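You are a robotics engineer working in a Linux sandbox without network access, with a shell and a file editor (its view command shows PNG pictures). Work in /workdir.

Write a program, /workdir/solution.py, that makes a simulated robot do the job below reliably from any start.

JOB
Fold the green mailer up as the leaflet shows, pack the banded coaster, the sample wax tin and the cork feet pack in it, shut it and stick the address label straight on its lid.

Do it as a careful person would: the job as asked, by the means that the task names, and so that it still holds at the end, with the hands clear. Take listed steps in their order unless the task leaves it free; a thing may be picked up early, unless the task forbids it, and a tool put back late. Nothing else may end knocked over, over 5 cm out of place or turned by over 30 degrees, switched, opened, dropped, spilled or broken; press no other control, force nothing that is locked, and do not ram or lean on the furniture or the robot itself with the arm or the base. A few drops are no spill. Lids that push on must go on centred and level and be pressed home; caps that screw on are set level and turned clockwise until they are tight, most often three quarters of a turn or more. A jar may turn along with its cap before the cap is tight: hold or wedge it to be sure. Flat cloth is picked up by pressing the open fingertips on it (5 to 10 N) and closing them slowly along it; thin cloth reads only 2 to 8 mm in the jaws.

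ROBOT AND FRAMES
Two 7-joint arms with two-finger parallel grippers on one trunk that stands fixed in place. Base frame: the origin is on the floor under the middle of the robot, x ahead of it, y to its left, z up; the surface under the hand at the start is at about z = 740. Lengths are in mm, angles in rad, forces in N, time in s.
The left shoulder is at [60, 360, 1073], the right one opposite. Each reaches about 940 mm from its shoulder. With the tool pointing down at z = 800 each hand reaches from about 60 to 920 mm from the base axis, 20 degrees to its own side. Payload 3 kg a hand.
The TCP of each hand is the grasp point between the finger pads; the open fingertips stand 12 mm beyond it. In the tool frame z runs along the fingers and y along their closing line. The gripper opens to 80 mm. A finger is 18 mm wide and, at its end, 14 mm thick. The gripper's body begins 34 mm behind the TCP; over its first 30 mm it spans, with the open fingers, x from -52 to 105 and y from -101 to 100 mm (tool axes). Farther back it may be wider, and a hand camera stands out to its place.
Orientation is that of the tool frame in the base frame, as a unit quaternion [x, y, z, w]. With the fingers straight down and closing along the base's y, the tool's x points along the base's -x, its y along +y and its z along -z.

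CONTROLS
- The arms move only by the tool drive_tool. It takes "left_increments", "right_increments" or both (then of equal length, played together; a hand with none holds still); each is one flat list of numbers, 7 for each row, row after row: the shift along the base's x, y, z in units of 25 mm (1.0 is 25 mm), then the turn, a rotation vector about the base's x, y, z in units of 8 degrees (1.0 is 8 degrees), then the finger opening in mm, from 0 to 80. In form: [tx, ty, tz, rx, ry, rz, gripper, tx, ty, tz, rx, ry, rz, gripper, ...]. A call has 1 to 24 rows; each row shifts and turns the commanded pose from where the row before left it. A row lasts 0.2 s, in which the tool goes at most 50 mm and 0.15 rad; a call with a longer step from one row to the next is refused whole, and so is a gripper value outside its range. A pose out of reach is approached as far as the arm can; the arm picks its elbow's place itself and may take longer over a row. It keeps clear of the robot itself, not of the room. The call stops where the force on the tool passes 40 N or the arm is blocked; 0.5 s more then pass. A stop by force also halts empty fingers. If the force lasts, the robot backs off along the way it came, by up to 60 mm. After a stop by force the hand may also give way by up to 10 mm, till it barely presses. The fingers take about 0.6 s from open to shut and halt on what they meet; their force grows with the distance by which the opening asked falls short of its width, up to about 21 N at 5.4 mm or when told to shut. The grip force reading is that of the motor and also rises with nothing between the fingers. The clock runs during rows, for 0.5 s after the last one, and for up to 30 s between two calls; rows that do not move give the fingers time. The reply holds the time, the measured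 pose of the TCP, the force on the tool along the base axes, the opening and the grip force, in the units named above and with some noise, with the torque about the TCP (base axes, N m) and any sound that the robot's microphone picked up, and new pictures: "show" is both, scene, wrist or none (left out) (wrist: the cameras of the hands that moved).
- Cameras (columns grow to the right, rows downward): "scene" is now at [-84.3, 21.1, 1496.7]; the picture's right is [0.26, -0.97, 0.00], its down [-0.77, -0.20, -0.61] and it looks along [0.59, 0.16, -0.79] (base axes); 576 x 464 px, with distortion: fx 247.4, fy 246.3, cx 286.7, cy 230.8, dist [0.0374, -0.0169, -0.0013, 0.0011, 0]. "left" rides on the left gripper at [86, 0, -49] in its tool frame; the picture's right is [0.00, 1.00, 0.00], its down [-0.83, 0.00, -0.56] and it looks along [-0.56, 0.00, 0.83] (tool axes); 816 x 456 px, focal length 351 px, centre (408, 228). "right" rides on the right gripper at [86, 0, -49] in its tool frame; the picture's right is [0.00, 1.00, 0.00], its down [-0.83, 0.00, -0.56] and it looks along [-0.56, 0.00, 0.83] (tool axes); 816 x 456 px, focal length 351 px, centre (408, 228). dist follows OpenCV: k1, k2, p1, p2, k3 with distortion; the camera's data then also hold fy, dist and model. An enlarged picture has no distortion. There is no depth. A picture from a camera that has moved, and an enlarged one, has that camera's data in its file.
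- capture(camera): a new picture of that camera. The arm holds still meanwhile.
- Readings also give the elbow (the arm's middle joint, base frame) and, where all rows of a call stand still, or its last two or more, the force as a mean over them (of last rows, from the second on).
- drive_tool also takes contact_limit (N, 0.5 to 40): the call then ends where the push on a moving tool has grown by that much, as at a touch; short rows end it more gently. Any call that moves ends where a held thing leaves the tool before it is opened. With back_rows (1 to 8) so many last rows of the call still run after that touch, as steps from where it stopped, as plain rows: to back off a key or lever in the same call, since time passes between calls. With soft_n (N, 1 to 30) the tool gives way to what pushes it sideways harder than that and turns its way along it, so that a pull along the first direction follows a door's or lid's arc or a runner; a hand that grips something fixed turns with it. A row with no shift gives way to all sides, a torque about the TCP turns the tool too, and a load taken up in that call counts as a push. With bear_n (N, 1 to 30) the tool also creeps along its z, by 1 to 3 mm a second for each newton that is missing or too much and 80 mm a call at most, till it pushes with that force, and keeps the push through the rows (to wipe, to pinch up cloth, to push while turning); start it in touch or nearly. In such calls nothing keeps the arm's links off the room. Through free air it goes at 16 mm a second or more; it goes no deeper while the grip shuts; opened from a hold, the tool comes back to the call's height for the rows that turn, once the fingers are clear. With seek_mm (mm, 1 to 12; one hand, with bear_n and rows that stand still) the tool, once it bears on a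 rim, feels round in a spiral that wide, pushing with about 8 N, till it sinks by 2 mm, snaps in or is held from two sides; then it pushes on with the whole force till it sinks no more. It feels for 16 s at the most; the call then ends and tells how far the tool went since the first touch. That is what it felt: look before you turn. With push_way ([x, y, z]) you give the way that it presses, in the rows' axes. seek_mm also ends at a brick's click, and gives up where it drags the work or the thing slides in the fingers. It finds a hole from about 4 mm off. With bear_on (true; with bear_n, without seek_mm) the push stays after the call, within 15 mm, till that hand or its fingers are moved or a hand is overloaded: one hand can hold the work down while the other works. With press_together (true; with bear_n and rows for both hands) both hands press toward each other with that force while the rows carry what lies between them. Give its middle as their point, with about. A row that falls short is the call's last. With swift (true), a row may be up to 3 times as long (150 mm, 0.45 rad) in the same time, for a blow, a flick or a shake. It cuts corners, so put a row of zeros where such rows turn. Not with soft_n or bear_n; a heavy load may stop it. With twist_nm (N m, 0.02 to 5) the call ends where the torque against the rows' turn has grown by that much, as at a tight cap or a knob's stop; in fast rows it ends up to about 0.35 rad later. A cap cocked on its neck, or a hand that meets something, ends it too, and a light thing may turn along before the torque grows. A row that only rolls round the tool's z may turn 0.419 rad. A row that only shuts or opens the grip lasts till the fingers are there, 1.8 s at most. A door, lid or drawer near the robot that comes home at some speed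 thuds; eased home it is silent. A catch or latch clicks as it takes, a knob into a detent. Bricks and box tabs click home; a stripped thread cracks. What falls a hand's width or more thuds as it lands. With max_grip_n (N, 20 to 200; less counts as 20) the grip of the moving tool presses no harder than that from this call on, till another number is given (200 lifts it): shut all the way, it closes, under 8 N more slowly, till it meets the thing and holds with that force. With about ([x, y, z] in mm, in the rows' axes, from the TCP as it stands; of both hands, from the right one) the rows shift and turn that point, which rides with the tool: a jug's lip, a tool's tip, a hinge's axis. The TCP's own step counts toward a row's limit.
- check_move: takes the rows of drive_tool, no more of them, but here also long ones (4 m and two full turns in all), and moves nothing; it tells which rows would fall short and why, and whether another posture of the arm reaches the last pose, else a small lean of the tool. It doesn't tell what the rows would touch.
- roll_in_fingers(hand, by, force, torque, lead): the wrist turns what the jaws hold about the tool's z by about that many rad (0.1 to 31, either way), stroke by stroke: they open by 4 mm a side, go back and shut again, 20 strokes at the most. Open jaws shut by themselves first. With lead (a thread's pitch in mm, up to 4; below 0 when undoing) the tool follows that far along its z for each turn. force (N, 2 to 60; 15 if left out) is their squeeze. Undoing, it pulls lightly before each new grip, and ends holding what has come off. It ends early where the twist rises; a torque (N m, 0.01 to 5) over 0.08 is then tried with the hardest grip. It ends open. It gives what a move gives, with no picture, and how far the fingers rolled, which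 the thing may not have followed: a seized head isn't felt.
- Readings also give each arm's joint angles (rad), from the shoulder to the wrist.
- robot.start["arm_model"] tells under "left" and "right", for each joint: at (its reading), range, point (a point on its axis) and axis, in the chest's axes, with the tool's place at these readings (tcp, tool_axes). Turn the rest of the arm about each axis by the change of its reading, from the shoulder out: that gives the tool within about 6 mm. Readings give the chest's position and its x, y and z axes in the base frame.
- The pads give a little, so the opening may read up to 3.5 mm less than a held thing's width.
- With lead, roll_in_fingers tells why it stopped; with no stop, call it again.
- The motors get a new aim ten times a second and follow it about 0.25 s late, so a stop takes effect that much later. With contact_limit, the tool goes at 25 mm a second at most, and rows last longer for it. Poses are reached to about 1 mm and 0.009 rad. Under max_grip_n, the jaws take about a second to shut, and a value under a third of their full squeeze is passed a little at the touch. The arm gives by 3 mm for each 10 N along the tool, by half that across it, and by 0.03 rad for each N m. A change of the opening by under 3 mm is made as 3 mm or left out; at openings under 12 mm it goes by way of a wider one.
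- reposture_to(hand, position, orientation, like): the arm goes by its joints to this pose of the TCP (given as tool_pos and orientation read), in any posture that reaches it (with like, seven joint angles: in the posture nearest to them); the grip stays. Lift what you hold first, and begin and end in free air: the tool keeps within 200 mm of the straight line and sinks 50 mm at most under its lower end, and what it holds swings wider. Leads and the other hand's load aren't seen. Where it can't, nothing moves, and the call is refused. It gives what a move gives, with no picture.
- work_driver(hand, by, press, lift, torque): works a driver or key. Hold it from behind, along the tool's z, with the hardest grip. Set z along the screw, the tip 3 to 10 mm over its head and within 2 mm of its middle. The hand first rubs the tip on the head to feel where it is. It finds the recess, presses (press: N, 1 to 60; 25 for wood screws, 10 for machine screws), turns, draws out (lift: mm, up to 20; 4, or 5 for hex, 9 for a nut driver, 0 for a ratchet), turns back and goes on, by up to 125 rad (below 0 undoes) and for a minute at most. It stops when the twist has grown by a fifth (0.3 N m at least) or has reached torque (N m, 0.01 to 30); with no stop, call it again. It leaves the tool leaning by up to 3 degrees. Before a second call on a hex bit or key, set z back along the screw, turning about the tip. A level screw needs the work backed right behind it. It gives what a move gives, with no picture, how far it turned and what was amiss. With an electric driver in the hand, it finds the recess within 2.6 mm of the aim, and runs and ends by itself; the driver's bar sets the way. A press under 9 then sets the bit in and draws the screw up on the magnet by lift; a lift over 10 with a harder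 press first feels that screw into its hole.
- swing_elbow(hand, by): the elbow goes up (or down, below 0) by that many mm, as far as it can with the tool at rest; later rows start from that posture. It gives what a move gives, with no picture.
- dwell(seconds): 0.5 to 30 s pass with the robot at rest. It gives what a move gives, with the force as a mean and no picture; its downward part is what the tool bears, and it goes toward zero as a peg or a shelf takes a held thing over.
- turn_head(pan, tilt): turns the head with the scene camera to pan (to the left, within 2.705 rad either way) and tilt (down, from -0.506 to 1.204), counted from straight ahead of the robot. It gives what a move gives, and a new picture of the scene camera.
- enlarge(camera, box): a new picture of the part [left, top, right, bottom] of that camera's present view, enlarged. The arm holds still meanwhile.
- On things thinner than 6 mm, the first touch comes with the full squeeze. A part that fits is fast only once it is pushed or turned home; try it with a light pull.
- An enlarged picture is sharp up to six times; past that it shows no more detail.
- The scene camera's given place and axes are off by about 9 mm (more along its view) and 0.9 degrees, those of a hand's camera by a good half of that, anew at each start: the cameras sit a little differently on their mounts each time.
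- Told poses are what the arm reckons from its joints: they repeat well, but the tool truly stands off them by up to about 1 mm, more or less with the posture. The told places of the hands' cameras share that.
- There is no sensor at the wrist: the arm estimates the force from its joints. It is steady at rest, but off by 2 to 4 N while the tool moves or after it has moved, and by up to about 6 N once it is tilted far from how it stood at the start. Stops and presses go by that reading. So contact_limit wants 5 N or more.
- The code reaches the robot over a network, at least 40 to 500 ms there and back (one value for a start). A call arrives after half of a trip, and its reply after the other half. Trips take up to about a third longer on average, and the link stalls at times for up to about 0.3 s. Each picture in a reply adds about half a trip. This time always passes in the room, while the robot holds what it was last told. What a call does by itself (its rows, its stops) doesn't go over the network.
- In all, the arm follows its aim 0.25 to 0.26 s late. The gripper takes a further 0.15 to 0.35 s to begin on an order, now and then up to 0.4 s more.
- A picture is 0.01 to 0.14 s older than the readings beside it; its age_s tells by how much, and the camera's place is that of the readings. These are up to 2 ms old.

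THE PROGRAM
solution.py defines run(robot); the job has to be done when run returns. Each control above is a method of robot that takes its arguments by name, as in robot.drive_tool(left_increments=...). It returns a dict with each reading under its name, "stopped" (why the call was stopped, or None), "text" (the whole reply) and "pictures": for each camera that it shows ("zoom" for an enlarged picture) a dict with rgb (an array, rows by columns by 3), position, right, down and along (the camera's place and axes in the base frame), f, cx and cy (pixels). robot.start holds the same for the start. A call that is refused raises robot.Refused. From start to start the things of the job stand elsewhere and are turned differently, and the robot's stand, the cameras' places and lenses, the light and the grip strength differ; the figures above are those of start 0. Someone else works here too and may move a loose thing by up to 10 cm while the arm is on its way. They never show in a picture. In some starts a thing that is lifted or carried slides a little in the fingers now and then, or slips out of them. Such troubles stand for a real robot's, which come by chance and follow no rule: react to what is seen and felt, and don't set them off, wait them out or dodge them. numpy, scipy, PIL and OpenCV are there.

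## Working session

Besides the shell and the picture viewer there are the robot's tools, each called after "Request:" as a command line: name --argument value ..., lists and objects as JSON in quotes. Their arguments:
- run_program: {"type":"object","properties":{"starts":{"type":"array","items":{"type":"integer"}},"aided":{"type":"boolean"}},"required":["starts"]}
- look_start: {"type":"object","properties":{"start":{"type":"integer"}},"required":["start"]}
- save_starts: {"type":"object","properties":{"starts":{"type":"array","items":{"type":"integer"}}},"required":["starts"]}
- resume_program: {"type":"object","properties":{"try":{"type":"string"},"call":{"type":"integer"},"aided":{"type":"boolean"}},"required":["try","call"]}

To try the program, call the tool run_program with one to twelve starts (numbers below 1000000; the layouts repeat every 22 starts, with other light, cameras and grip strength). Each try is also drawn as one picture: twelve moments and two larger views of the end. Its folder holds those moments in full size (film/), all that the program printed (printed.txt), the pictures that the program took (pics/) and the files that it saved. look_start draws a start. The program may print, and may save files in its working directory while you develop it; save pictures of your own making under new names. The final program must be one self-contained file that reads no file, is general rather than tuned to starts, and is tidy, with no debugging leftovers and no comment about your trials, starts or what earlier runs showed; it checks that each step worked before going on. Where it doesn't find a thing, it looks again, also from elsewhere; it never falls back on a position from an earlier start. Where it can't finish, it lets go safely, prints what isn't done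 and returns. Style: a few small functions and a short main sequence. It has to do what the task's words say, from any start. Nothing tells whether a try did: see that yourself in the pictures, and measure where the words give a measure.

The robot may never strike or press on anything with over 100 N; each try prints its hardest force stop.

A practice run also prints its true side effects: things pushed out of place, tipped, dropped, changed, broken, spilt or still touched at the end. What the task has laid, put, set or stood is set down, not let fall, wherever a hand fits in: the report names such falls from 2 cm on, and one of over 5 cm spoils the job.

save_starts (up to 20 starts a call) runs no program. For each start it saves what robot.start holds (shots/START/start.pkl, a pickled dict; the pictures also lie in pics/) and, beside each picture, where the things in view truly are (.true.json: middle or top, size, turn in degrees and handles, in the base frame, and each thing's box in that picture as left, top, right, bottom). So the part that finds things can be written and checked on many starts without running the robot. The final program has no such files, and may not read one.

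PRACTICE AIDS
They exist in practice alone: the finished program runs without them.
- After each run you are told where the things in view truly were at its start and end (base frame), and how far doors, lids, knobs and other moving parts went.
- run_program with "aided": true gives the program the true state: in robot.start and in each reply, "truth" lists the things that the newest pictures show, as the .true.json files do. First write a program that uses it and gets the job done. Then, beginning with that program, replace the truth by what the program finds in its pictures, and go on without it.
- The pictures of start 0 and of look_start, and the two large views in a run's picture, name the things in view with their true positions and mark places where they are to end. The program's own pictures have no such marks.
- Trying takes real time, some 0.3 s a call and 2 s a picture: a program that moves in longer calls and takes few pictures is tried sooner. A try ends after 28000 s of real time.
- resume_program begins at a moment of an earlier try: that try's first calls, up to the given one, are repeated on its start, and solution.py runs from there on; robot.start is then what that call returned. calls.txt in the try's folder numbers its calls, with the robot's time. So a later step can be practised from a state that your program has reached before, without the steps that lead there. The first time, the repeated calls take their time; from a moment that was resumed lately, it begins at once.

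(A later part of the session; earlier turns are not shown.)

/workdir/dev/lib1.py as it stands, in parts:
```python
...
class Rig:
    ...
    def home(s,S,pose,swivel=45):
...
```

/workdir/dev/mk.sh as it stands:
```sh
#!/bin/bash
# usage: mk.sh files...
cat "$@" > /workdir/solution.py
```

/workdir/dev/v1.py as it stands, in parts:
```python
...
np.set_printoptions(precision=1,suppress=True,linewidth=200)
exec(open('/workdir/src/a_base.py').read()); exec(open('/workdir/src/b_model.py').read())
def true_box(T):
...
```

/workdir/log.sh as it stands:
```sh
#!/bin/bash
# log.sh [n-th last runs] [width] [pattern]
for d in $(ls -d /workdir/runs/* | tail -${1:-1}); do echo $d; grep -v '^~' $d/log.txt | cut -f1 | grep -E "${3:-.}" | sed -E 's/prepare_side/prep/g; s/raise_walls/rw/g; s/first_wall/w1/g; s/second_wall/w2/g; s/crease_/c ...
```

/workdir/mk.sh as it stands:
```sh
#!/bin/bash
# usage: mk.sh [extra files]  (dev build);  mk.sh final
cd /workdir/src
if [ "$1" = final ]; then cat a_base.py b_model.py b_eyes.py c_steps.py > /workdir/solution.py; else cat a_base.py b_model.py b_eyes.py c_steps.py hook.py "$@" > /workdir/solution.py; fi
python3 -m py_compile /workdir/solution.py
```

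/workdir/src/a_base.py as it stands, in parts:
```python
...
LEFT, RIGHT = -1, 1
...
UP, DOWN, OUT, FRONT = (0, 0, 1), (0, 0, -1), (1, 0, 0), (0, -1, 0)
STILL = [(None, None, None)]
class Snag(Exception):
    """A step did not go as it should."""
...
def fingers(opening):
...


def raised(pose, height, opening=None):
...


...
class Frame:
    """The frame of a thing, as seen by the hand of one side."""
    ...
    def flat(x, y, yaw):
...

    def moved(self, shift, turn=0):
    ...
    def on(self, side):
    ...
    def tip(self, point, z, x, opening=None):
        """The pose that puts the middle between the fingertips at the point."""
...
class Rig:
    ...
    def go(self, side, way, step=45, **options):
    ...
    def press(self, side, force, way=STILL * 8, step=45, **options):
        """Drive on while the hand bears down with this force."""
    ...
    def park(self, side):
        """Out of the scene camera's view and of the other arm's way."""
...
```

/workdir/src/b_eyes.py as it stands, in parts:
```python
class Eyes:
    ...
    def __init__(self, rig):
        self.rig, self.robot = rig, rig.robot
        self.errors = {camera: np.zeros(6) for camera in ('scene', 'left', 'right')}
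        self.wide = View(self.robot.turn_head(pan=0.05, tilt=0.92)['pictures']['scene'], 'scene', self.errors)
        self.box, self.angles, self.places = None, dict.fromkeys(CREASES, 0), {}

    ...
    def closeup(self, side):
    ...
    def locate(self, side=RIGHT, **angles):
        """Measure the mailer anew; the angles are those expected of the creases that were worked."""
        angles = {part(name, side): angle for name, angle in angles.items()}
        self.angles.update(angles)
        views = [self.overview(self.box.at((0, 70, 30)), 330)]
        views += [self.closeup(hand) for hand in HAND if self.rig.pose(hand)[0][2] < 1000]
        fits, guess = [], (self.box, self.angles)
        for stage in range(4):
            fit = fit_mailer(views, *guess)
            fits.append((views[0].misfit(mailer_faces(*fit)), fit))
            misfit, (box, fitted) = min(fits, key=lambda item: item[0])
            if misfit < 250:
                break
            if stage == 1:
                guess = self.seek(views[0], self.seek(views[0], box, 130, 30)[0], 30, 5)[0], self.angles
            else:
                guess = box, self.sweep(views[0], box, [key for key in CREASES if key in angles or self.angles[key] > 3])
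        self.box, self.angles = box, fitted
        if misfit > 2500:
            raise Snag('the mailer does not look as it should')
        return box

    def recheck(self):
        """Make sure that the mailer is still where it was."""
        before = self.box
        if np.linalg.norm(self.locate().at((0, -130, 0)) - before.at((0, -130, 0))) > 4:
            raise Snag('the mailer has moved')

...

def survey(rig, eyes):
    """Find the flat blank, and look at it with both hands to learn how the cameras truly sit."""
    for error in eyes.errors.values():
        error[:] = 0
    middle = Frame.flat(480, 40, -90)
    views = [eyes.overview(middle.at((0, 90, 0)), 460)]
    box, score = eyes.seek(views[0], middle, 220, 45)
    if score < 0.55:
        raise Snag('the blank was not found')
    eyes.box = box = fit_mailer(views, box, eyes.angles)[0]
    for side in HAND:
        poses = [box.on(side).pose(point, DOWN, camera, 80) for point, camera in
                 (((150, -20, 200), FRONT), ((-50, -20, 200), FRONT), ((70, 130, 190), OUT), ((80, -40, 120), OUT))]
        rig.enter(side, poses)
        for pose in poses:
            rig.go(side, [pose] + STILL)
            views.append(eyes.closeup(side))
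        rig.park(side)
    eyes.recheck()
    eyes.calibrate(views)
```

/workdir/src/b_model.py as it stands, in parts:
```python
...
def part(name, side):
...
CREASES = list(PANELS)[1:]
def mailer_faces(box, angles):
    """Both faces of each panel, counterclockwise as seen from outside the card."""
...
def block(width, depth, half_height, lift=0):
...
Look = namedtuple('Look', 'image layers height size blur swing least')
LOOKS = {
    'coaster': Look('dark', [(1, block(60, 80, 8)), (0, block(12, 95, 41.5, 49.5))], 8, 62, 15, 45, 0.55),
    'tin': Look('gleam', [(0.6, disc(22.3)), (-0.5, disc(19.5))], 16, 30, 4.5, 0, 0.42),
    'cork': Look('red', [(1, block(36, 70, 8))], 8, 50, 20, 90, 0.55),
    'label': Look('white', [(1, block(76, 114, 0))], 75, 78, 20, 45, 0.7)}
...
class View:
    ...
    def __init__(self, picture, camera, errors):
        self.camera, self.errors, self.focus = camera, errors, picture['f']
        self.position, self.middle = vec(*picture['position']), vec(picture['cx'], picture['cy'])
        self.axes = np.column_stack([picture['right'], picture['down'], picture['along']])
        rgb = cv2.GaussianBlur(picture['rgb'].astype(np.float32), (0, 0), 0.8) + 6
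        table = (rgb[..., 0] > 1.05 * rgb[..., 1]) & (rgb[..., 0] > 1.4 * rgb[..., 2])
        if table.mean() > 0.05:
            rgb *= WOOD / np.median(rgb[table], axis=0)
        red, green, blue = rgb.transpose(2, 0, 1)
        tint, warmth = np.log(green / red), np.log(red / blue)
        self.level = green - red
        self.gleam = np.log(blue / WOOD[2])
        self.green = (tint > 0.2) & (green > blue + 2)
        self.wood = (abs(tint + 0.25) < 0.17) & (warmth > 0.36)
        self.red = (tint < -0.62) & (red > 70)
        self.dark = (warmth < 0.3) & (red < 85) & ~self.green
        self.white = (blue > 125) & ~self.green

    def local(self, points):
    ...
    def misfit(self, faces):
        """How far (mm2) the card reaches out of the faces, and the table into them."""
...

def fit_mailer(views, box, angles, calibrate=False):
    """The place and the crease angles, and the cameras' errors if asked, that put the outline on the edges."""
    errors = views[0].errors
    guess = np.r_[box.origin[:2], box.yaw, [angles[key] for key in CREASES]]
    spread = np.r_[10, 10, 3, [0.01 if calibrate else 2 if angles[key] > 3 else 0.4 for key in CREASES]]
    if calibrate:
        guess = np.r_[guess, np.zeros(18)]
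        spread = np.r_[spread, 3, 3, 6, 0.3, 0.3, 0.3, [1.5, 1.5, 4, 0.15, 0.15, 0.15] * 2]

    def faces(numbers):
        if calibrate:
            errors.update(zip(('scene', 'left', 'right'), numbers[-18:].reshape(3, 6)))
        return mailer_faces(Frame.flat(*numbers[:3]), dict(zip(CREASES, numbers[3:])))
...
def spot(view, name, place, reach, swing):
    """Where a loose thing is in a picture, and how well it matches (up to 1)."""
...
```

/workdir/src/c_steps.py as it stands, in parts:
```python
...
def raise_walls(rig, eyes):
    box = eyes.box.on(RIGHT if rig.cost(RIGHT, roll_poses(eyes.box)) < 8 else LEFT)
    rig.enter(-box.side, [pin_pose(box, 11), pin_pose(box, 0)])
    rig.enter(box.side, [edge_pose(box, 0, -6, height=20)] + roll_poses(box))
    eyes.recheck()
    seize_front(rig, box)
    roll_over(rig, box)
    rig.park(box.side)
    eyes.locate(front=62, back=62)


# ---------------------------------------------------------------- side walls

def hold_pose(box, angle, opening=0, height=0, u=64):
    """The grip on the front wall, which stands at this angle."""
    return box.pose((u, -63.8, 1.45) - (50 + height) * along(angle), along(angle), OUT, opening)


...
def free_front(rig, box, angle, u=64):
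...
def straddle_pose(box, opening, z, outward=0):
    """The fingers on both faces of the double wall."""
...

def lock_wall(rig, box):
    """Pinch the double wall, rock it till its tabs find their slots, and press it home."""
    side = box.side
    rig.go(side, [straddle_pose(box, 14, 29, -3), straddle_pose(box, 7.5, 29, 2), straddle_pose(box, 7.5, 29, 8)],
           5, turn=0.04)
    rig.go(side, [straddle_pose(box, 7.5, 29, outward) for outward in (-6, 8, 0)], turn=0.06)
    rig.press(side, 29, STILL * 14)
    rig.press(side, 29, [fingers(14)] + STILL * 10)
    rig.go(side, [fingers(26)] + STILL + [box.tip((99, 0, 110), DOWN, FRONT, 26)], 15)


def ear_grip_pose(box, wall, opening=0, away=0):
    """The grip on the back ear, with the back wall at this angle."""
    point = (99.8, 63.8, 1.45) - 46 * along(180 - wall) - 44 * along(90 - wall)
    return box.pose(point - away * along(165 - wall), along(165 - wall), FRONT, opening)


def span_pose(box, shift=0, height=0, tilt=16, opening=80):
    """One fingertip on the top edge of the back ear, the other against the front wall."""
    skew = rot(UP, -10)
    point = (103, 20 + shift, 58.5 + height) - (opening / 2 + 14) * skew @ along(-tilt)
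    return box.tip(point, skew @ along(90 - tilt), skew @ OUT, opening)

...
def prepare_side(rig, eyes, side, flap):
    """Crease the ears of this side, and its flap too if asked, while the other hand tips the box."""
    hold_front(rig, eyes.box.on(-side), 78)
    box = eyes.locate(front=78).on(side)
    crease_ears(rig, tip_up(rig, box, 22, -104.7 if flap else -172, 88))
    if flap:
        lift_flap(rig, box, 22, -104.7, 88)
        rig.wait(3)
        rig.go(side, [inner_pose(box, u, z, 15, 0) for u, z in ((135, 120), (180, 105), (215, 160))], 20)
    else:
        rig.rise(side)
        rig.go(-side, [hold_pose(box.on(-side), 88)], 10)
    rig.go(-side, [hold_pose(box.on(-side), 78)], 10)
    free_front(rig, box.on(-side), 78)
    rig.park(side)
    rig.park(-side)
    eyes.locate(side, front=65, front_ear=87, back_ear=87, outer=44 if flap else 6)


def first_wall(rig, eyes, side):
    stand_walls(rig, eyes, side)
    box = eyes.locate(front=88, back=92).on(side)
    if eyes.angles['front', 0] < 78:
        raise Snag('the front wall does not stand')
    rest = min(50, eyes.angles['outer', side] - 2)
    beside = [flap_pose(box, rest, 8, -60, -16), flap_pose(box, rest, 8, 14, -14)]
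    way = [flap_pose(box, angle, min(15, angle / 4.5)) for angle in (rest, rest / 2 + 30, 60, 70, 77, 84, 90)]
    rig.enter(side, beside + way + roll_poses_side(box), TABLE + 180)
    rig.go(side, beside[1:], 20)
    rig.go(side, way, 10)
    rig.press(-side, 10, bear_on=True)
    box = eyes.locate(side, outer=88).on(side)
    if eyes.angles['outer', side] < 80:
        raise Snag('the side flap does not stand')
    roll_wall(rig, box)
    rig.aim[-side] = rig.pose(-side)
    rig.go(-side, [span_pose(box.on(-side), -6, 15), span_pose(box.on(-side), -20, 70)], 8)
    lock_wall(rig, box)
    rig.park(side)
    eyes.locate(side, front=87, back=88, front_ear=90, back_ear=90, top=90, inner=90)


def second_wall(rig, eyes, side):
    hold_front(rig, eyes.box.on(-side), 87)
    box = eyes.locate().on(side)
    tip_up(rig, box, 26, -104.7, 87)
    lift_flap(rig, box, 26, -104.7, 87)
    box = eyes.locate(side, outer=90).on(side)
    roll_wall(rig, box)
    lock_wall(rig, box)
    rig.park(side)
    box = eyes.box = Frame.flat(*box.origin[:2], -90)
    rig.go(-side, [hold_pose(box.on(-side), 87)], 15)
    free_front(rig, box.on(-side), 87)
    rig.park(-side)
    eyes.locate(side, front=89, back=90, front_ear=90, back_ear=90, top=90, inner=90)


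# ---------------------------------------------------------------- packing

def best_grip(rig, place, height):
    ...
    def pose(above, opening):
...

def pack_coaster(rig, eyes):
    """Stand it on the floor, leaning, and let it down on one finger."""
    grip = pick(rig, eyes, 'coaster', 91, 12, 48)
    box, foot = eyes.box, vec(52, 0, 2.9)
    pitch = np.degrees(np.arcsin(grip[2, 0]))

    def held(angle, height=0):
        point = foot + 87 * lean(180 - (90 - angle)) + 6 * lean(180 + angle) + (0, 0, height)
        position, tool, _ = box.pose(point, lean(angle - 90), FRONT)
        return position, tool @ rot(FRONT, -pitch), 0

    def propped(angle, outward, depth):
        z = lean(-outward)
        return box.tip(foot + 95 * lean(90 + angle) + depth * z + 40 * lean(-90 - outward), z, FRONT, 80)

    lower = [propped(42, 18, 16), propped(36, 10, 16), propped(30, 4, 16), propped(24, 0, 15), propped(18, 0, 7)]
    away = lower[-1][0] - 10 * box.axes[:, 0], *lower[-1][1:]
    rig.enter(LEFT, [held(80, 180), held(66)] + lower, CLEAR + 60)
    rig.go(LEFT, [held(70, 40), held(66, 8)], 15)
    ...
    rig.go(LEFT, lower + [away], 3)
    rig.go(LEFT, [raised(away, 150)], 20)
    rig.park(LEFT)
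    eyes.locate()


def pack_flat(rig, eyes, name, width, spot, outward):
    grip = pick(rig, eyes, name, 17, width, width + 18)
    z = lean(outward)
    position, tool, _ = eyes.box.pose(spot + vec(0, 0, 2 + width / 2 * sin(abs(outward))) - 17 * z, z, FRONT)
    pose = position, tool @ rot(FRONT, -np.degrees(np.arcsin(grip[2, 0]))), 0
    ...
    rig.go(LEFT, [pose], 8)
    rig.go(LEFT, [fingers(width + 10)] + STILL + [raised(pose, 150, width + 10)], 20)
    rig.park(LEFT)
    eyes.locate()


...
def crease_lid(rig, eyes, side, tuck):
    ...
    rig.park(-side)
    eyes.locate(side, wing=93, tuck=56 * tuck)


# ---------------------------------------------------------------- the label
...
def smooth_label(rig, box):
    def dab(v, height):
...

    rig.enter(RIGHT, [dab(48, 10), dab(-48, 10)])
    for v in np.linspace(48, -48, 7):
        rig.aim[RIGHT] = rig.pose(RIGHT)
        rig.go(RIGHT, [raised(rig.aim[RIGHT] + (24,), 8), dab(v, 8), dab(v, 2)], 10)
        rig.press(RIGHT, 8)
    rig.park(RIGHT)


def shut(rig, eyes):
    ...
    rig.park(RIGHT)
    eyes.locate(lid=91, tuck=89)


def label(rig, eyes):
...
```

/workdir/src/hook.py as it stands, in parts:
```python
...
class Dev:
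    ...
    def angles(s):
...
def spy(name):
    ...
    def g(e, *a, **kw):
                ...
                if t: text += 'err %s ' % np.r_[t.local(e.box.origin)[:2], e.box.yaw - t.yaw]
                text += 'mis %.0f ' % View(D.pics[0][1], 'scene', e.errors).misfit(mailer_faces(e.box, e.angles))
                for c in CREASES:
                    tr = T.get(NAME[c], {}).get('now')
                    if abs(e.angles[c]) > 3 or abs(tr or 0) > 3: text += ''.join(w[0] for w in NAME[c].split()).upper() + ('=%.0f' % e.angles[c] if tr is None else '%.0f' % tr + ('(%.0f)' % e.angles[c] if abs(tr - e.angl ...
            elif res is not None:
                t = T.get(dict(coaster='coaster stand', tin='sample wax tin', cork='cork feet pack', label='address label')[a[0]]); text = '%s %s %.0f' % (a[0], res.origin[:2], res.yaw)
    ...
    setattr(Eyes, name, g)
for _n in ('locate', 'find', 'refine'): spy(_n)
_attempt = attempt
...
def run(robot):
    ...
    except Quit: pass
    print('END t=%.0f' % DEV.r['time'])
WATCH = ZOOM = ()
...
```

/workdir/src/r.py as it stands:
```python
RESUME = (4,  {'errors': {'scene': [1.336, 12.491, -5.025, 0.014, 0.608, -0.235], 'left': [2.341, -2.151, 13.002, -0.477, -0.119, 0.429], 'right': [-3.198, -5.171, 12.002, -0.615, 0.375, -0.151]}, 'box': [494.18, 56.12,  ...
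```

Request:
resume_program --try "115_start2" --call 230 --aided true

```text
start 2: the program ran to its end; ended at 431 s after 13 calls; force stops 0; side effects: pk box front is still touched; pk box does not stay where it was left; picture: runs/117_start2/film.png
truly, at the start (base frame, mm): green mailer middle [491.0, 54.0, 741.0], turned -98.0 degrees; banded coaster middle [525.0, 348.0, 791.0], turned -90.0 degrees; green mailer inside top [495.0, 53.0, 743.0], turned -98.0 degrees; sample wax tin middle [662.0, 256.0, 748.0], turned -100.0 degrees; cork feet pack middle [572.0, 501.0, 748.0], turned 42.0 degrees; address label middle [445.0, -299.0, 815.0], turned -97.0 degrees; coaster stand middle [525.0, 348.0, 748.0], turned -113.0 degrees; green mailer left inner wall middle [520.0, 262.0, 741.0], turned to 0.0 degrees (shut 90.0, open 0.0); green mailer right outer wall middle [471.0, -82.0, 741.0], turned to 0.0 degrees (shut 90.0, open 0.0); green mailer right wall top middle [466.0, -118.0, 741.0], turned to 0.0 degrees (shut 90.0, open 0.0); green mailer left wall top middle [515.0, 226.0, 741.0], turned to 0.0 degrees (shut 90.0, open 0.0); green mailer right back ear middle [568.0, -87.0, 741.0], turned to 0.0 degrees (shut 90.0, open 0.0); green mailer right inner wall middle [461.0, -154.0, 741.0], turned to 0.0 degrees (shut 90.0, open 0.0); green mailer right front ear middle [377.0, -60.0, 741.0], turned to -0.0 degrees (shut 90.0, open 0.0); green mailer left outer wall middle [510.0, 189.0, 741.0], turned to 0.0 degrees (shut 90.0, open 0.0); green mailer back wall middle [587.0, 40.0, 741.0], turned to -0.0 degrees (shut 90.0, open 0.0)
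truly, at the end (base frame, mm): green mailer middle [495.0, 56.0, 755.0], turned -90.0 degrees; green mailer inside top [499.0, 56.0, 755.0], turned -90.0 degrees; address label middle [445.0, -299.0, 815.0], turned -97.0 degrees; green mailer front wall middle [439.0, 56.0, 801.0], turned to 89.8 degrees (shut 90.0, open 0.0); green mailer right front ear middle [467.0, -44.0, 794.0], turned to 89.6 degrees (shut 90.0, open 0.0); green mailer right inner wall middle [502.0, -40.0, 788.0], turned to 90.1 degrees (shut 90.0, open 0.0); green mailer right outer wall middle [502.0, -47.0, 788.0], turned to 89.6 degrees (shut 90.0, open 0.0); green mailer right wall top middle [509.0, -44.0, 820.0], turned to 89.3 degrees (shut 90.0, open 0.0); green mailer left front ear middle [467.0, 157.0, 794.0], turned to 89.6 degrees (shut 90.0, open 0.0); green mailer left wall top middle [509.0, 157.0, 820.0], turned to 90.9 degrees (shut 90.0, open 0.0); green mailer left inner wall middle [502.0, 153.0, 788.0], turned to 88.5 degrees (shut 90.0, open 0.0); green mailer left outer wall middle [502.0, 160.0, 788.0], turned to 89.6 degrees (shut 90.0, open 0.0); green mailer right back ear middle [536.0, -44.0, 779.0], turned to 89.6 degrees (shut 90.0, open 0.0); green mailer back wall middle [565.0, 56.0, 774.0], turned to 89.6 degrees (shut 90.0, open 0.0); green mailer lid middle [586.0, 56.0, 868.0], turned to -0.2 degrees (shut 90.0, open 0.0); green mailer tuck flap middle [606.0, 56.0, 958.0], turned to 0.7 degrees (shut 90.0, open 0.0)
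truly, parts that move: green mailer left inner wall turns from 90 (shut) to 0 (open) degrees: 0 at the start, 0 to 88.5 on the way, 88.5 at the end; green mailer right outer wall turns from 90 (shut) to 0 (open) degrees: 0 at the start, 0 to 89.6 on the way, 89.6 at the end; green mailer right wall top turns from 90 (shut) to 0 (open) degrees: 0 at the start, 0 to 89.5 on the way, 89.3 at the end; green mailer left wall top turns from 90 (shut) to 0 (open) degrees: 0 at the start, 0 to 91 on the way, 90.9 at the end; green mailer right back ear turns from 90 (shut) to 0 (open) degrees: 0 at the start, 0 to 89.6 on the way, 89.6 at the end; green mailer right inner wall turns from 90 (shut) to 0 (open) degrees: 0 at the start, 0 to 90.1 on the way, 90.1 at the end; green mailer right front ear turns from 90 (shut) to 0 (open) degrees: -0 at the start, -0 to 89.6 on the way, 89.6 at the end; green mailer left outer wall turns from 90 (shut) to 0 (open) degrees: 0 at the start, 0 to 89.6 on the way, 89.6 at the end
```

```bash
cd /workdir; ./log.sh 1 220; cp runs/117*/a.png pics/a.png
```

```text
/workdir/runs/117_start2
start | BW=89 FW=88 LIW=88 LWT=91 RBE=90 RFE=90 RIW=90 ROW=90 RWT=90 | [494, 56, 743] -90.0 1 L [ 1 -1  1] 79.9 R [0 0 0] 2.4 [427.7  -7.2 791.7] [377.8 306.6]
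12 | BW=90 FW=89 LIW=88 LWT=91 RBE=90 RFE=90 RIW=90 ROW=90 RWT=90 | [497, 56, 742] -90.0 0 L [ 0 -1  1] 79.9 R [ 1  0 -1] 12.2 [427.8  -7.4 791.7] [378.2 307.5]
36 | BW=90 FW=90 LIW=88 LWT=91 RBE=90 RFE=90 RIW=90 ROW=90 RWT=89 | [508, 56, 742] -90.0 0 L [ 0 -2  1] 79.9 R [ 1 -1 -1] 36.4 [427.8  -7.4 791.6] [378.2 307.2]
up | FW=90 LFE=90 LIW=88 LOW=90 LWT=91 RBE=90 RFE=90 RIW=90 ROW=90 RWT=89 | [495, 56, 755] -90.0 12 L [ 0 -1  1] 79.9 R [ 1  0 -1] 36.4 [426.9  -7.4 816. ] [374.5 353.4]
END t=431
```

View /workdir/pics/a.png

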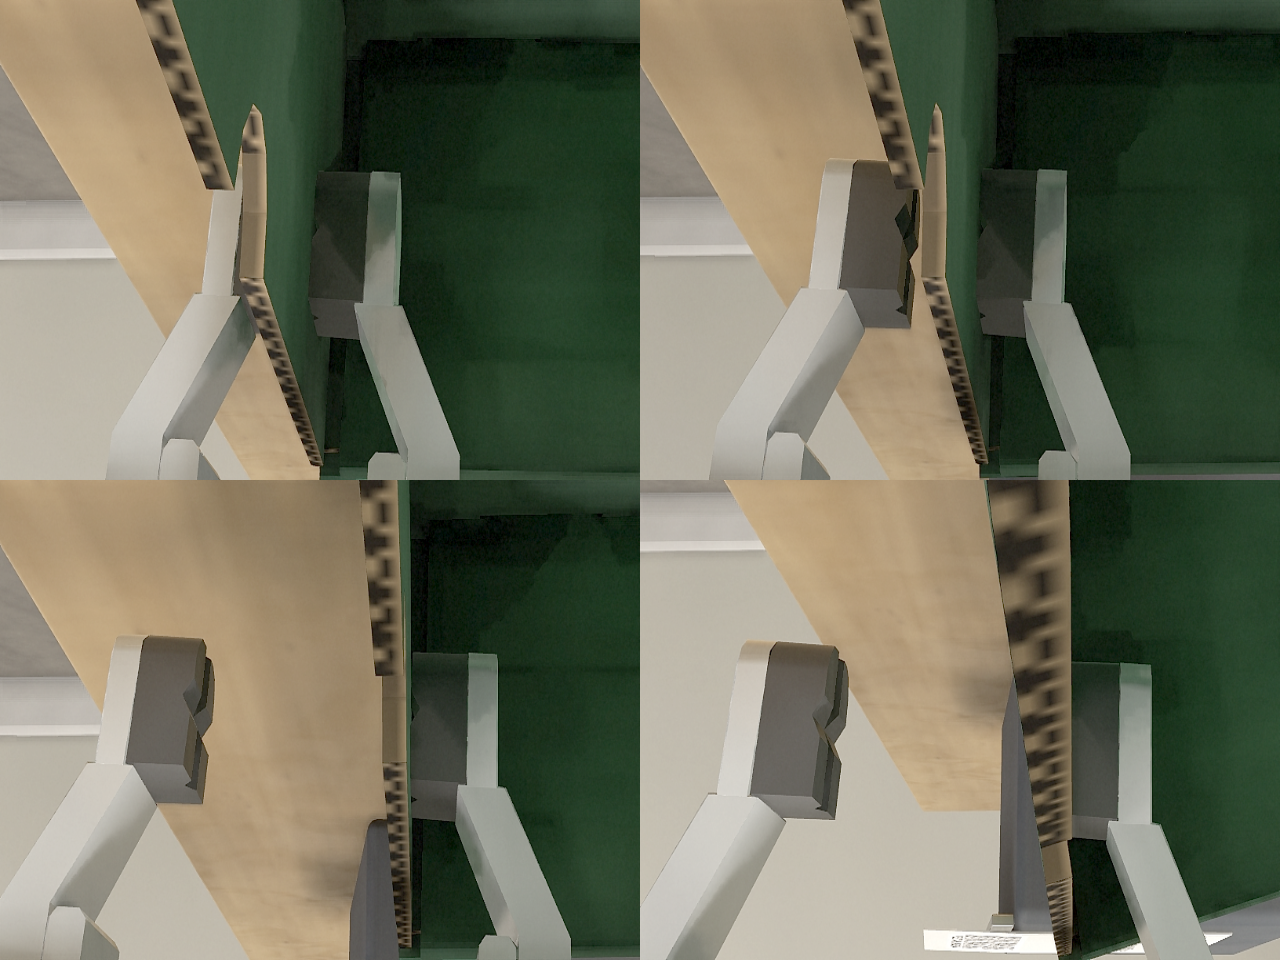

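```bash
cd /workdir; python3 - <<'E'
p='/workdir/src/c_steps.py'; s=open(p).read()
a=s.index("def lock_wall"); b=s.index("def ear_grip_pose(")
s=s[:a]+'''def lock_wall(rig, box):
    """Pinch the double wall, rock it till its tabs find their slots, and press it home."""
    side, clicks = box.side, rig.clicks
    rig.go(side, [straddle_pose(box, 14, 29, -3), straddle_pose(box, 7.5, 29, 2), straddle_pose(box, 7.5, 29, 8)],
           5, turn=0.04)
    for _ in range(3):
        rig.go(side, [straddle_pose(box, 7.5, 29, outward) for outward in (-6, 8, 0)], turn=0.06)
        rig.press(side, 29, STILL * 14)
        rig.press(side, 29, [fingers(14)] + STILL * 10)
        position, tool = rig.aim[side] = rig.pose(side)
        rig.go(side, [(position + (0, 0, 9), None, None)])
        if rig.clicks >= clicks + 2:
            return
    raise Snag('the tabs did not click home')


def leave_wall(rig, box):
    rig.go(box.side, [fingers(26)] + STILL + [box.tip((99, 0, 110), DOWN, FRONT, 26)], 15)
    rig.park(box.side)


'''+s[b:]
s=s.replace('''    lock_wall(rig, box)
    rig.park(side)
    eyes.locate(side, front=87''','''    lock_wall(rig, box)
    leave_wall(rig, box)
    rig.park(-side)
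    eyes.locate(side, front=87''')
s=s.replace('''    lock_wall(rig, box)
    rig.park(side)
    box = eyes.box = Frame.flat(*box.origin[:2], -90)
    rig.go(-side, [hold_pose(box.on(-side), 87)], 15)
    free_front(rig, box.on(-side), 87)
    rig.park(-side)
''','''    free_front(rig, box.on(-side), 87)
    lock_wall(rig, box)
    rig.park(-side)
    eyes.box = Frame.flat(*box.origin[:2], -90)
    rig.go(side, [straddle_pose(box, 8, 31)] + STILL + [straddle_pose(eyes.box.on(side), 8, 31)], 8)
    leave_wall(rig, eyes.box.on(side))
''')
open(p,'w').write(s)
E
cat > res.sh <<'E'
#!/bin/bash
# res.sh RUNDIR-prefix STEP [extra]: dev build that resumes at that step; prints the call
d=$(ls -d /workdir/runs/$1* | head -1); l=$(grep "^STEP $2 " $d/log.txt | tail -1)
echo "RESUME = ($2, $(echo "$l" | cut -f2))" > /workdir/src/r.py; shift; shift; /workdir/mk.sh w.py r.py "$@"
n=$(grep '^END' $d/log.txt | sed -E 's/.*calls=//'); c=$(echo "$l" | cut -d' ' -f4); t=$(tail -1 $d/calls.txt | cut -d' ' -f1)
echo $(basename $d) call $((c + t - n))
E
sed -i "s/print('END t=%.0f' % DEV.r\['time'\])/print('END t=%.0f calls=%d' % (DEV.r['time'], DEV.calls))/" src/hook.py
cat > src/w.py <<'E'
TRIES = 1
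WATCH = ('lock_wall','free_front')
E
sed -i 's/^END t=430/END t=430 calls=95/' runs/115_start2/log.txt; ./res.sh 115 5
```

```text
115_start2 call 190
```

Request:
resume_program --try "115_start2" --call 190 --aided true

```text
start 2: the program ran to its end; ended at 720 s after 192 calls; force stops 1, the hardest at 40 N; side effects: pk label is still touched; picture: runs/118_start2/film.png
truly, at the start (base frame, mm): green mailer middle [491.0, 54.0, 741.0], turned -98.0 degrees; banded coaster middle [525.0, 348.0, 791.0], turned -90.0 degrees; green mailer inside top [495.0, 53.0, 743.0], turned -98.0 degrees; sample wax tin middle [662.0, 256.0, 748.0], turned -100.0 degrees; cork feet pack middle [572.0, 501.0, 748.0], turned 42.0 degrees; address label middle [445.0, -299.0, 815.0], turned -97.0 degrees; coaster stand middle [525.0, 348.0, 748.0], turned -113.0 degrees; green mailer left inner wall middle [520.0, 262.0, 741.0], turned to 0.0 degrees (shut 90.0, open 0.0); green mailer right outer wall middle [471.0, -82.0, 741.0], turned to 0.0 degrees (shut 90.0, open 0.0); green mailer right wall top middle [466.0, -118.0, 741.0], turned to 0.0 degrees (shut 90.0, open 0.0); green mailer left wall top middle [515.0, 226.0, 741.0], turned to 0.0 degrees (shut 90.0, open 0.0); green mailer right back ear middle [568.0, -87.0, 741.0], turned to 0.0 degrees (shut 90.0, open 0.0); green mailer right inner wall middle [461.0, -154.0, 741.0], turned to 0.0 degrees (shut 90.0, open 0.0); green mailer right front ear middle [377.0, -60.0, 741.0], turned to -0.0 degrees (shut 90.0, open 0.0); green mailer left outer wall middle [510.0, 189.0, 741.0], turned to 0.0 degrees (shut 90.0, open 0.0); green mailer back wall middle [587.0, 40.0, 741.0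], turned to -0.0 degrees (shut 90.0, open 0.0)
truly, at the end (base frame, mm): banded coaster middle [491.0, -11.0, 749.0], turned -87.0 degrees; sample wax tin middle [492.0, -7.0, 763.0], turned -38.0 degrees; address label middle [490.0, 3.0, 808.0], turned -87.0 degrees; green mailer lid middle [489.0, 21.0, 806.0], turned to 91.5 degrees (shut 90.0, open 0.0); green mailer back wall middle [551.0, 24.0, 775.0], turned to 90.6 degrees (shut 90.0, open 0.0); green mailer right lid wing middle [492.0, -69.0, 781.0], turned to 93.7 degrees (shut 90.0, open 0.0); green mailer right wall top middle [492.0, -79.0, 809.0], turned to 87.5 degrees (shut 90.0, open 0.0); green mailer right inner wall middle [492.0, -75.0, 776.0], turned to 91.9 degrees (shut 90.0, open 0.0); green mailer right outer wall middle [492.0, -82.0, 775.0], turned to 89.6 degrees (shut 90.0, open 0.0); green mailer tuck flap middle [427.0, 19.0, 774.0], turned to 88.1 degrees (shut 90.0, open 0.0); green mailer front wall middle [423.0, 19.0, 775.0], turned to 89.4 degrees (shut 90.0, open 0.0); green mailer left lid wing middle [485.0, 112.0, 781.0], turned to 93.5 degrees (shut 90.0, open 0.0); green mailer left wall top middle [483.0, 122.0, 809.0], turned to 89.0 degrees (shut 90.0, open 0.0); green mailer left inner wall middle [484.0, 118.0, 776.0], turned to 90.4 degrees (shut 90.0, open 0.0); green mailer left outer wall middle [483.0, 125.0, 775.0], turned to 89.6 degrees (shut 90.0, open 0.0); label feeder middle [471.0, -302.0, 777.0], turned -97.0 degrees
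truly, parts that move: green mailer left inner wall turns from 90 (shut) to 0 (open) degrees: 0 at the start, 0 to 106.4 on the way, 90.4 at the end; green mailer right outer wall turns from 90 (shut) to 0 (open) degrees: 0 at the start, 0 to 90.4 on the way, 89.6 at the end; green mailer right wall top turns from 90 (shut) to 0 (open) degrees: 0 at the start, 0 to 91.3 on the way, 87.5 at the end; green mailer left wall top turns from 90 (shut) to 0 (open) degrees: 0 at the start, 0 to 98.4 on the way, 89 at the end; green mailer right back ear turns from 90 (shut) to 0 (open) degrees: 0 at the start, 0 to 90.1 on the way, 89.6 at the end; green mailer right inner wall turns from 90 (shut) to 0 (open) degrees: 0 at the start, 0 to 109.6 on the way, 91.9 at the end; green mailer right front ear turns from 90 (shut) to 0 (open) degrees: -0 at the start, -0 to 90 on the way, 89.6 at the end; green mailer left outer wall turns from 90 (shut) to 0 (open) degrees: 0 at the start, 0 to 90.4 on the way, 89.6 at the end
```

```bash
cd /workdir; ./log.sh 1 200
```

```text
/workdir/runs/118_start2
STEP 5 call 1 t=364 w2 
@5 w2 locate at [496.6, 58.56, -99.23] err [ 0.8 -2.3 -0.3] mis 1 FW87 BW88 LFE84(87) LBE87 LOW8 RFE90(86) RBE90 ROW90(85) RWT90 RIW90 
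@21 w2 locate at [494.93, 56.88, -99.69] err [ 0.8 -1.9 -0.2] mis 23 FW87 BW=86 LFE89(85) LBE89(85) LOW86(92) LWT7(-0) LIW6(-0) RFE90(86) RBE=90 ROW90(85) RWT90 RIW90 
#27 w2/free_front:1 | BW=88 FW=88 LBE=90 LFE=90 LIW=64 LOW=90 LWT=98 RFE=90 RIW=90 ROW=90 RWT=90 | [497, 57, 741] -99.0 0 L [-1  1  7] 21.8 R [0 1 1] 35.7 
#29 w2/free_front:2 | BW=88 FW=88 LBE=90 LFE=90 LIW=64 LOW=90 LWT=98 RFE=90 RWT=90 | [497, 57, 741] -99.0 0 L [-1  2  5] 21.8 R [-1  2 -1] 35.7 
#31 w2/lock_wall:3 | BW=88 FW=88 LBE=90 LFE=90 LIW=106 LOW=90 LWT=70 RFE=90 RWT=90 | [497, 57, 747] -100.0 3 L [-2  1  9] 11.6 R [ 0  2 -1] 35.7 
#33 w2/lock_wall:6 | BW=87 FW=87 LBE=90 LFE=90 LIW=106 LOW=90 LWT=74 RFE=90 RWT=90 | [496, 57, 742] -100.0 0 L [1 0 4] 9.2 R [-1  2  0] 35.7 
#35 NOTE w2/lock_wall:7 ['heard: click, click']
#35 w2/lock_wall:7 | BW=89 FW=89 LBE=90 LFE=90 LIW=91 LOW=90 LWT=89 RFE=90 RWT=89 | [496, 56, 742] -99.0 0 L [-2 -5 28] 9.5 R [-1  2  0] 35.7 
#37 w2/lock_wall:8 | BW=89 FW=89 LBE=90 LFE=90 LIW=89 LOW=90 LWT=91 RFE=90 RWT=89 | [496, 56, 741] -99.0 0 L [ 0 -5 29] 14.3 R [-1  2  0] 35.7 
#39 w2/lock_wall:10 | BW=89 FW=89 LBE=90 LFE=90 LIW=89 LOW=90 LWT=90 RFE=90 RWT=89 | [496, 56, 742] -99.0 0 L [-1 -1  7] 14.3 R [0 1 0] 35.7 
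@46 w2 locate at [496.82, 58.99, -90.29] err [ 0.  -0.2 -0.3] mis 0 FW=88 BW=88 LFE=90 LBE=90 LOW=89 LWT=90 LIW=90 RFE=86 RBE=90 ROW=88 RWT=91 RIW=90 
STEP 6 call 47 t=434 pack_coaster 
@47 pack_coaster/pick find coaster [525.4 347.8] -114
@50 pack_coaster/pick refine coaster [523.3 347.4] -112 err [-1.7 -0.6] 0.5
@65 pack_coaster locate at [496.8, 58.7, -90.2] err [ 0.3 -0.2 -0.2] mis 0 FW=86 BW=88 LFE=90 LBE=90 LOW=88 LWT=90 LIW=90 RFE=86 RBE=90 ROW=88 RWT=91 RIW=90 
STEP 7 call 66 t=470 pack_flat 
@66 pack_flat/pick find tin [663.5 257.5] -150 err [1.5 1.5] 40.0
@69 pack_flat/pick refine tin [660.2 257.3] -150 err [-1.8  1.3] 40.0
@81 pack_flat locate at [496.91, 58.74, -90.21] err [ 0.3 -0.1 -0.2] mis 0 FW=85 BW=88 LFE=90 LBE=90 LOW=88 LWT=91 LIW=90 RFE=86 RBE=90 ROW=88 RWT=91 RIW=90 
STEP 8 call 82 t=499 pack_flat 
@82 pack_flat/pick find cork [573.  502.5] -48 err [1.  1.5] 0.0
@85 pack_flat/pick refine cork [571.8 499.4] -48 err [-0.2 -1.6] 0.0
@97 pack_flat locate at [496.63, 60.88, -90.45] err [ 0.1 -0.4 -0.4] mis 0 FW=85 BW=88 LFE=90 LBE=90 LOW=89 LWT=91 LIW=90 RFE=86 RBE=90 ROW=88 RWT=92 RIW=90 
STEP 9 call 98 t=526 c_lid 
@102 c_lid locate at [495.03, 59.94, -90.22] err [ 0.9 -2.   0.3] mis 19 FW90(85) BW89 LFE=90 LBE=90 LOW90 LWT90 LIW90 RFE90(86) RBE=90 ROW90 RWT89 RIW=90 
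@105 c_lid locate at [492.94, 123.97, -92.54] err [ 1.1 -2.   0.2] mis 18 FW90(85) BW89 LFE=90 LBE=90 LOW90 LWT90 LIW90 RFE90(86) RBE=88 ROW90(86) RWT89(92) RIW=90 
#111 NOTE c_lid/c_wing:7 ['stopped in row 7 (left hand): the held thing left the tool; the commanded pose is now the measured one']
#111 c_lid/c_wing:7 | FW=90 LIW=90 LLW=160 LOW=90 LWT=90 RFE=90 ROW=90 RWT=88 | [494, 125, 742] -93.0 0 L [-2  1  0] 9.9 R [ 3  1 -1] 2.4 
@122 c_lid locate at [492.64, 123.56, -92.22] err [ 1.5 -1.3  0.8] mis 20 FW=85 BW=89 LFE=90 LBE=90 LOW=87 LWT=91 LIW=90 LLW=92 RFE=86 RBE=84 ROW=87 RWT=93 RIW=91 
STEP 10 call 123 t=570 c_lid 
@127 c_lid locate at [491.65, 125.91, -92.34] err [-0.7 -0.5  0.2] mis 0 FW90(85) BW90 LFE=90 LBE=90 LOW90 LWT89 LIW90 LLW94 RFE90(85) RBE=83 ROW=86 RWT88(94) RIW91 
@150 c_lid locate at [491.02, 22.27, -88.09] err [-0.3 -1.  -0.1] mis 0 FW=85 BW=90 TF=53 LFE=90 LBE=90 LOW=88 LWT=92 LIW=90 LLW=93 RFE=85 RBE=80 ROW=88 RWT=95 RIW=92 RLW=93 
STEP 11 call 151 t=630 shut 
@162 shut locate at [489.45, 22.25, -87.7] err [-0.3 -0.5  0.3] mis 0 FW=84 BW=89 L=91 TF=89 LFE=90 LBE=90 LOW=89 LWT=92 LIW=90 LLW=93 RFE=85 RBE=80 ROW=88 RWT=95 RIW=92 RLW=93 
STEP 12 call 163 t=658 label 
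@163 label/take_label find label [ 445.5 -299.7] -97 err [ 0.5 -0.7] 0.0
@182 label locate at [487.13, 21.52, -87.51] err [-0.5 -0.9  0.5] mis 0 FW=84 BW=88 L=92 TF=89 LFE=90 LBE=90 LOW=89 LWT=92 LIW=90 LLW=93 RFE=85 RBE=79 ROW=88 RWT=96 RIW=92 RLW=93 
#188 NOTE label/smooth_label:7 ['stopped in row 4 (right hand): the force on the tool passed its limit at 40 N (the readings are from after the stop); the commanded pose is now the measured one']
#188 label/smooth_label:7 | BW=91 FW=89 LIW=90 LLW=94 LWT=89 L=92 RIW=92 RLW=94 ROW=90 RWT=88 TF=88 | [488, 21, 741] -88.0 0 L [1 0 1] 15.6 R [-1  2  0] 24.1 
SNAG 191 a move was stopped: stopped in row 4 (right hand): the force on the tool passed its limit at 40 N (the readings are from after the stop); the commanded pose is now the measured one | BW=91 FW
END t=719 calls=192
```

```bash
cd /workdir; python3 - <<'E'
p='/workdir/src/c_steps.py'; s=open(p).read()
s=s.replace('''    for v in np.linspace(48, -48, 7):
        rig.aim[RIGHT] = rig.pose(RIGHT)
        rig.go(RIGHT, [raised(rig.aim[RIGHT] + (24,), 8), dab(v, 8), dab(v, 2)], 10)
        rig.press(RIGHT, 8)
''','''    for v in np.linspace(48, -48, 6):
        rig.go(RIGHT, [dab(v, 10), dab(v, 6)], 10)
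        rig.press(RIGHT, 8)
        rig.aim[RIGHT] = rig.pose(RIGHT)
        rig.go(RIGHT, [dab(v, 14)], 10)
''')
s=s.replace('''    eyes.locate(front=62, back=62)
''','''    eyes.locate(front=62, back=62)
    eyes.demand(front=45, back=45)
''')
s=s.replace('''    if eyes.angles['front', 0] < 78:
        raise Snag('the front wall does not stand')
''','''    eyes.demand(front=78, back=80)
''')
s=s.replace('''    if eyes.angles['outer', side] < 80:
        raise Snag('the side flap does not stand')
''','''    eyes.demand(side, outer=80)
''')
s=s.replace('''outer=44 if flap else 6)
''','''outer=42 * flap)
    eyes.demand(side, front_ear=65, back_ear=65, outer=28 if flap else -20)
''')
s=s.replace("eyes.locate(side, front=87, back=88, front_ear=90, back_ear=90, top=90, inner=90)","eyes.locate(side, front=87, back=88, **WALL)")
s=s.replace("eyes.locate(side, front=89, back=90, front_ear=90, back_ear=90, top=90, inner=90)","eyes.locate(side, front=89, back=89, **WALL)")
s=s.replace('''def hold_pose(''','''WALL = dict(front_ear=90, back_ear=90, outer=90, top=90, inner=90)


def hold_pose(''')
s=s.replace('''    eyes.locate(side, wing=93, tuck=56 * tuck)
''','''    eyes.locate(side, wing=93, tuck=56 * tuck)
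    eyes.demand(side, wing=84, tuck=35 if tuck else -20)
''')
s=s.replace('''    eyes.locate(lid=91, tuck=89)
''','''    eyes.locate(lid=91, tuck=89)
    eyes.demand(lid=86, tuck=80)
''')
s=s.replace('''    rig.go(LEFT, [raised(away, 150)], 20)
    rig.park(LEFT)
    eyes.locate()
''','''    rig.go(LEFT, [raised(away, 150)], 20)
    check_packed(rig, eyes, 'lying coaster', (8, 0, 3))
''')
s=s.replace('''[raised(pose, 150, width + 10)], 20)
    rig.park(LEFT)
    eyes.locate()
''','''[raised(pose, 150, width + 10)], 20)
    check_packed(rig, eyes, name, spot)
''')
s=s.replace('''def pack_coaster(''','''def check_packed(rig, eyes, name, point):
    rig.go(LEFT, [eyes.box.pose((point[0], 0, 190), DOWN, FRONT, 80)] + STILL)
    eyes.confirm(name, eyes.locate().moved(point))
    rig.park(LEFT)


def pack_coaster(''')
s=s.replace("def pack_flat(rig, eyes, name, width, spot, outward)","def pack_flat(rig, eyes, name, width, point, outward)").replace("eyes.box.pose(spot + vec","eyes.box.pose(point + vec").replace("check_packed(rig, eyes, name, spot)","check_packed(rig, eyes, name, point)")
open(p,'w').write(s)

p='/workdir/src/b_model.py'; s=open(p).read()
s=s.replace("def fit_mailer(views, box, angles, calibrate=False):","def fit_mailer(views, box, angles, loose=(), calibrate=False):")
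s=s.replace("0.01 if calibrate else 2 if angles[key] > 3 else 0.4","0.01 if calibrate else 2 if key in loose else 0.8 if angles[key] else 0.4")
s=s.replace("""    'tin': Look(""","""    'lying coaster': Look('plain', [(1, block(95, 95, 6))], 6, 62, 20, 18, 0.5),
    'tin': Look(""")
s=s.replace("        self.wood = (abs","        self.plain = tint < 0.1\n        self.wood = (abs")
open(p,'w').write(s)

p='/workdir/src/b_eyes.py'; s=open(p).read()
s=s.replace("fit = fit_mailer(views, *guess)","fit = fit_mailer(views, *guess, angles)")
s=s.replace("[key for key in CREASES if key in angles or self.angles[key] > 3]","[key for key in CREASES if key in angles or self.angles[key]]")
s=s.replace('''        self.box, self.angles = box, fitted
''','''        self.box, self.seen = box, fitted
        self.angles.update({key: fitted[key] for key in angles if angles[key] not in (0, 90)})
''')
s=s.replace("self.box, self.angles, self.places = None, dict.fromkeys(CREASES, 0), {}","self.box, self.angles, self.seen, self.places = None, dict.fromkeys(CREASES, 0), {}, {}")
s=s.replace('''    def recheck(self):''','''    def demand(self, side=RIGHT, **least):
        for name, angle in least.items():
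            if self.seen[part(name, side)] < angle:
                raise Snag('the %s is not folded far enough' % name.replace('_', ' '))

    def recheck(self):''')
s=s.replace('''

def survey(''','''
    def confirm(self, name, place):
        look = LOOKS[name]
        found, score = spot(self.closeup(LEFT), name, place.moved((0, 0, look.height)), 25, min(18, look.swing))
        print('CONFIRM', name, score, place.local(found.origin), found.yaw - place.yaw)
        return found


def survey(''')
open(p,'w').write(s)
p='/workdir/src/hook.py'; s=open(p).read()
s=s.replace("misfit(mailer_faces(e.box, e.angles))","misfit(mailer_faces(e.box, e.seen))")
s=s.replace("abs(e.angles[c]) > 3 or abs(tr or 0) > 3:","(abs(e.seen[c]) > 3 or abs(tr or 0) > 3) and not (abs(e.seen[c] - 90) < 4 and abs((tr or 90) - 90) < 3 and c[0] not in ('wing', 'lid', 'tuck', 'front', 'back')):").replace("'=%.0f' % e.angles[c]","'=%.0f' % e.seen[c]").replace("'(%.0f)' % e.angles[c] if abs(tr - e.angles[c])","'(%.0f)' % e.seen[c] if abs(tr - e.seen[c])")
s=s.replace("            elif res is not None:","            elif res is not None and name != 'confirm':").replace("for _n in ('locate', 'find', 'refine')","for _n in ('locate', 'find', 'refine', 'confirm')")
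open(p,'w').write(s)
E
cat > src/w.py <<'E'
TRIES = 1
WATCH = ()
E
./mk.sh w.py
```

```text
(no output)
```

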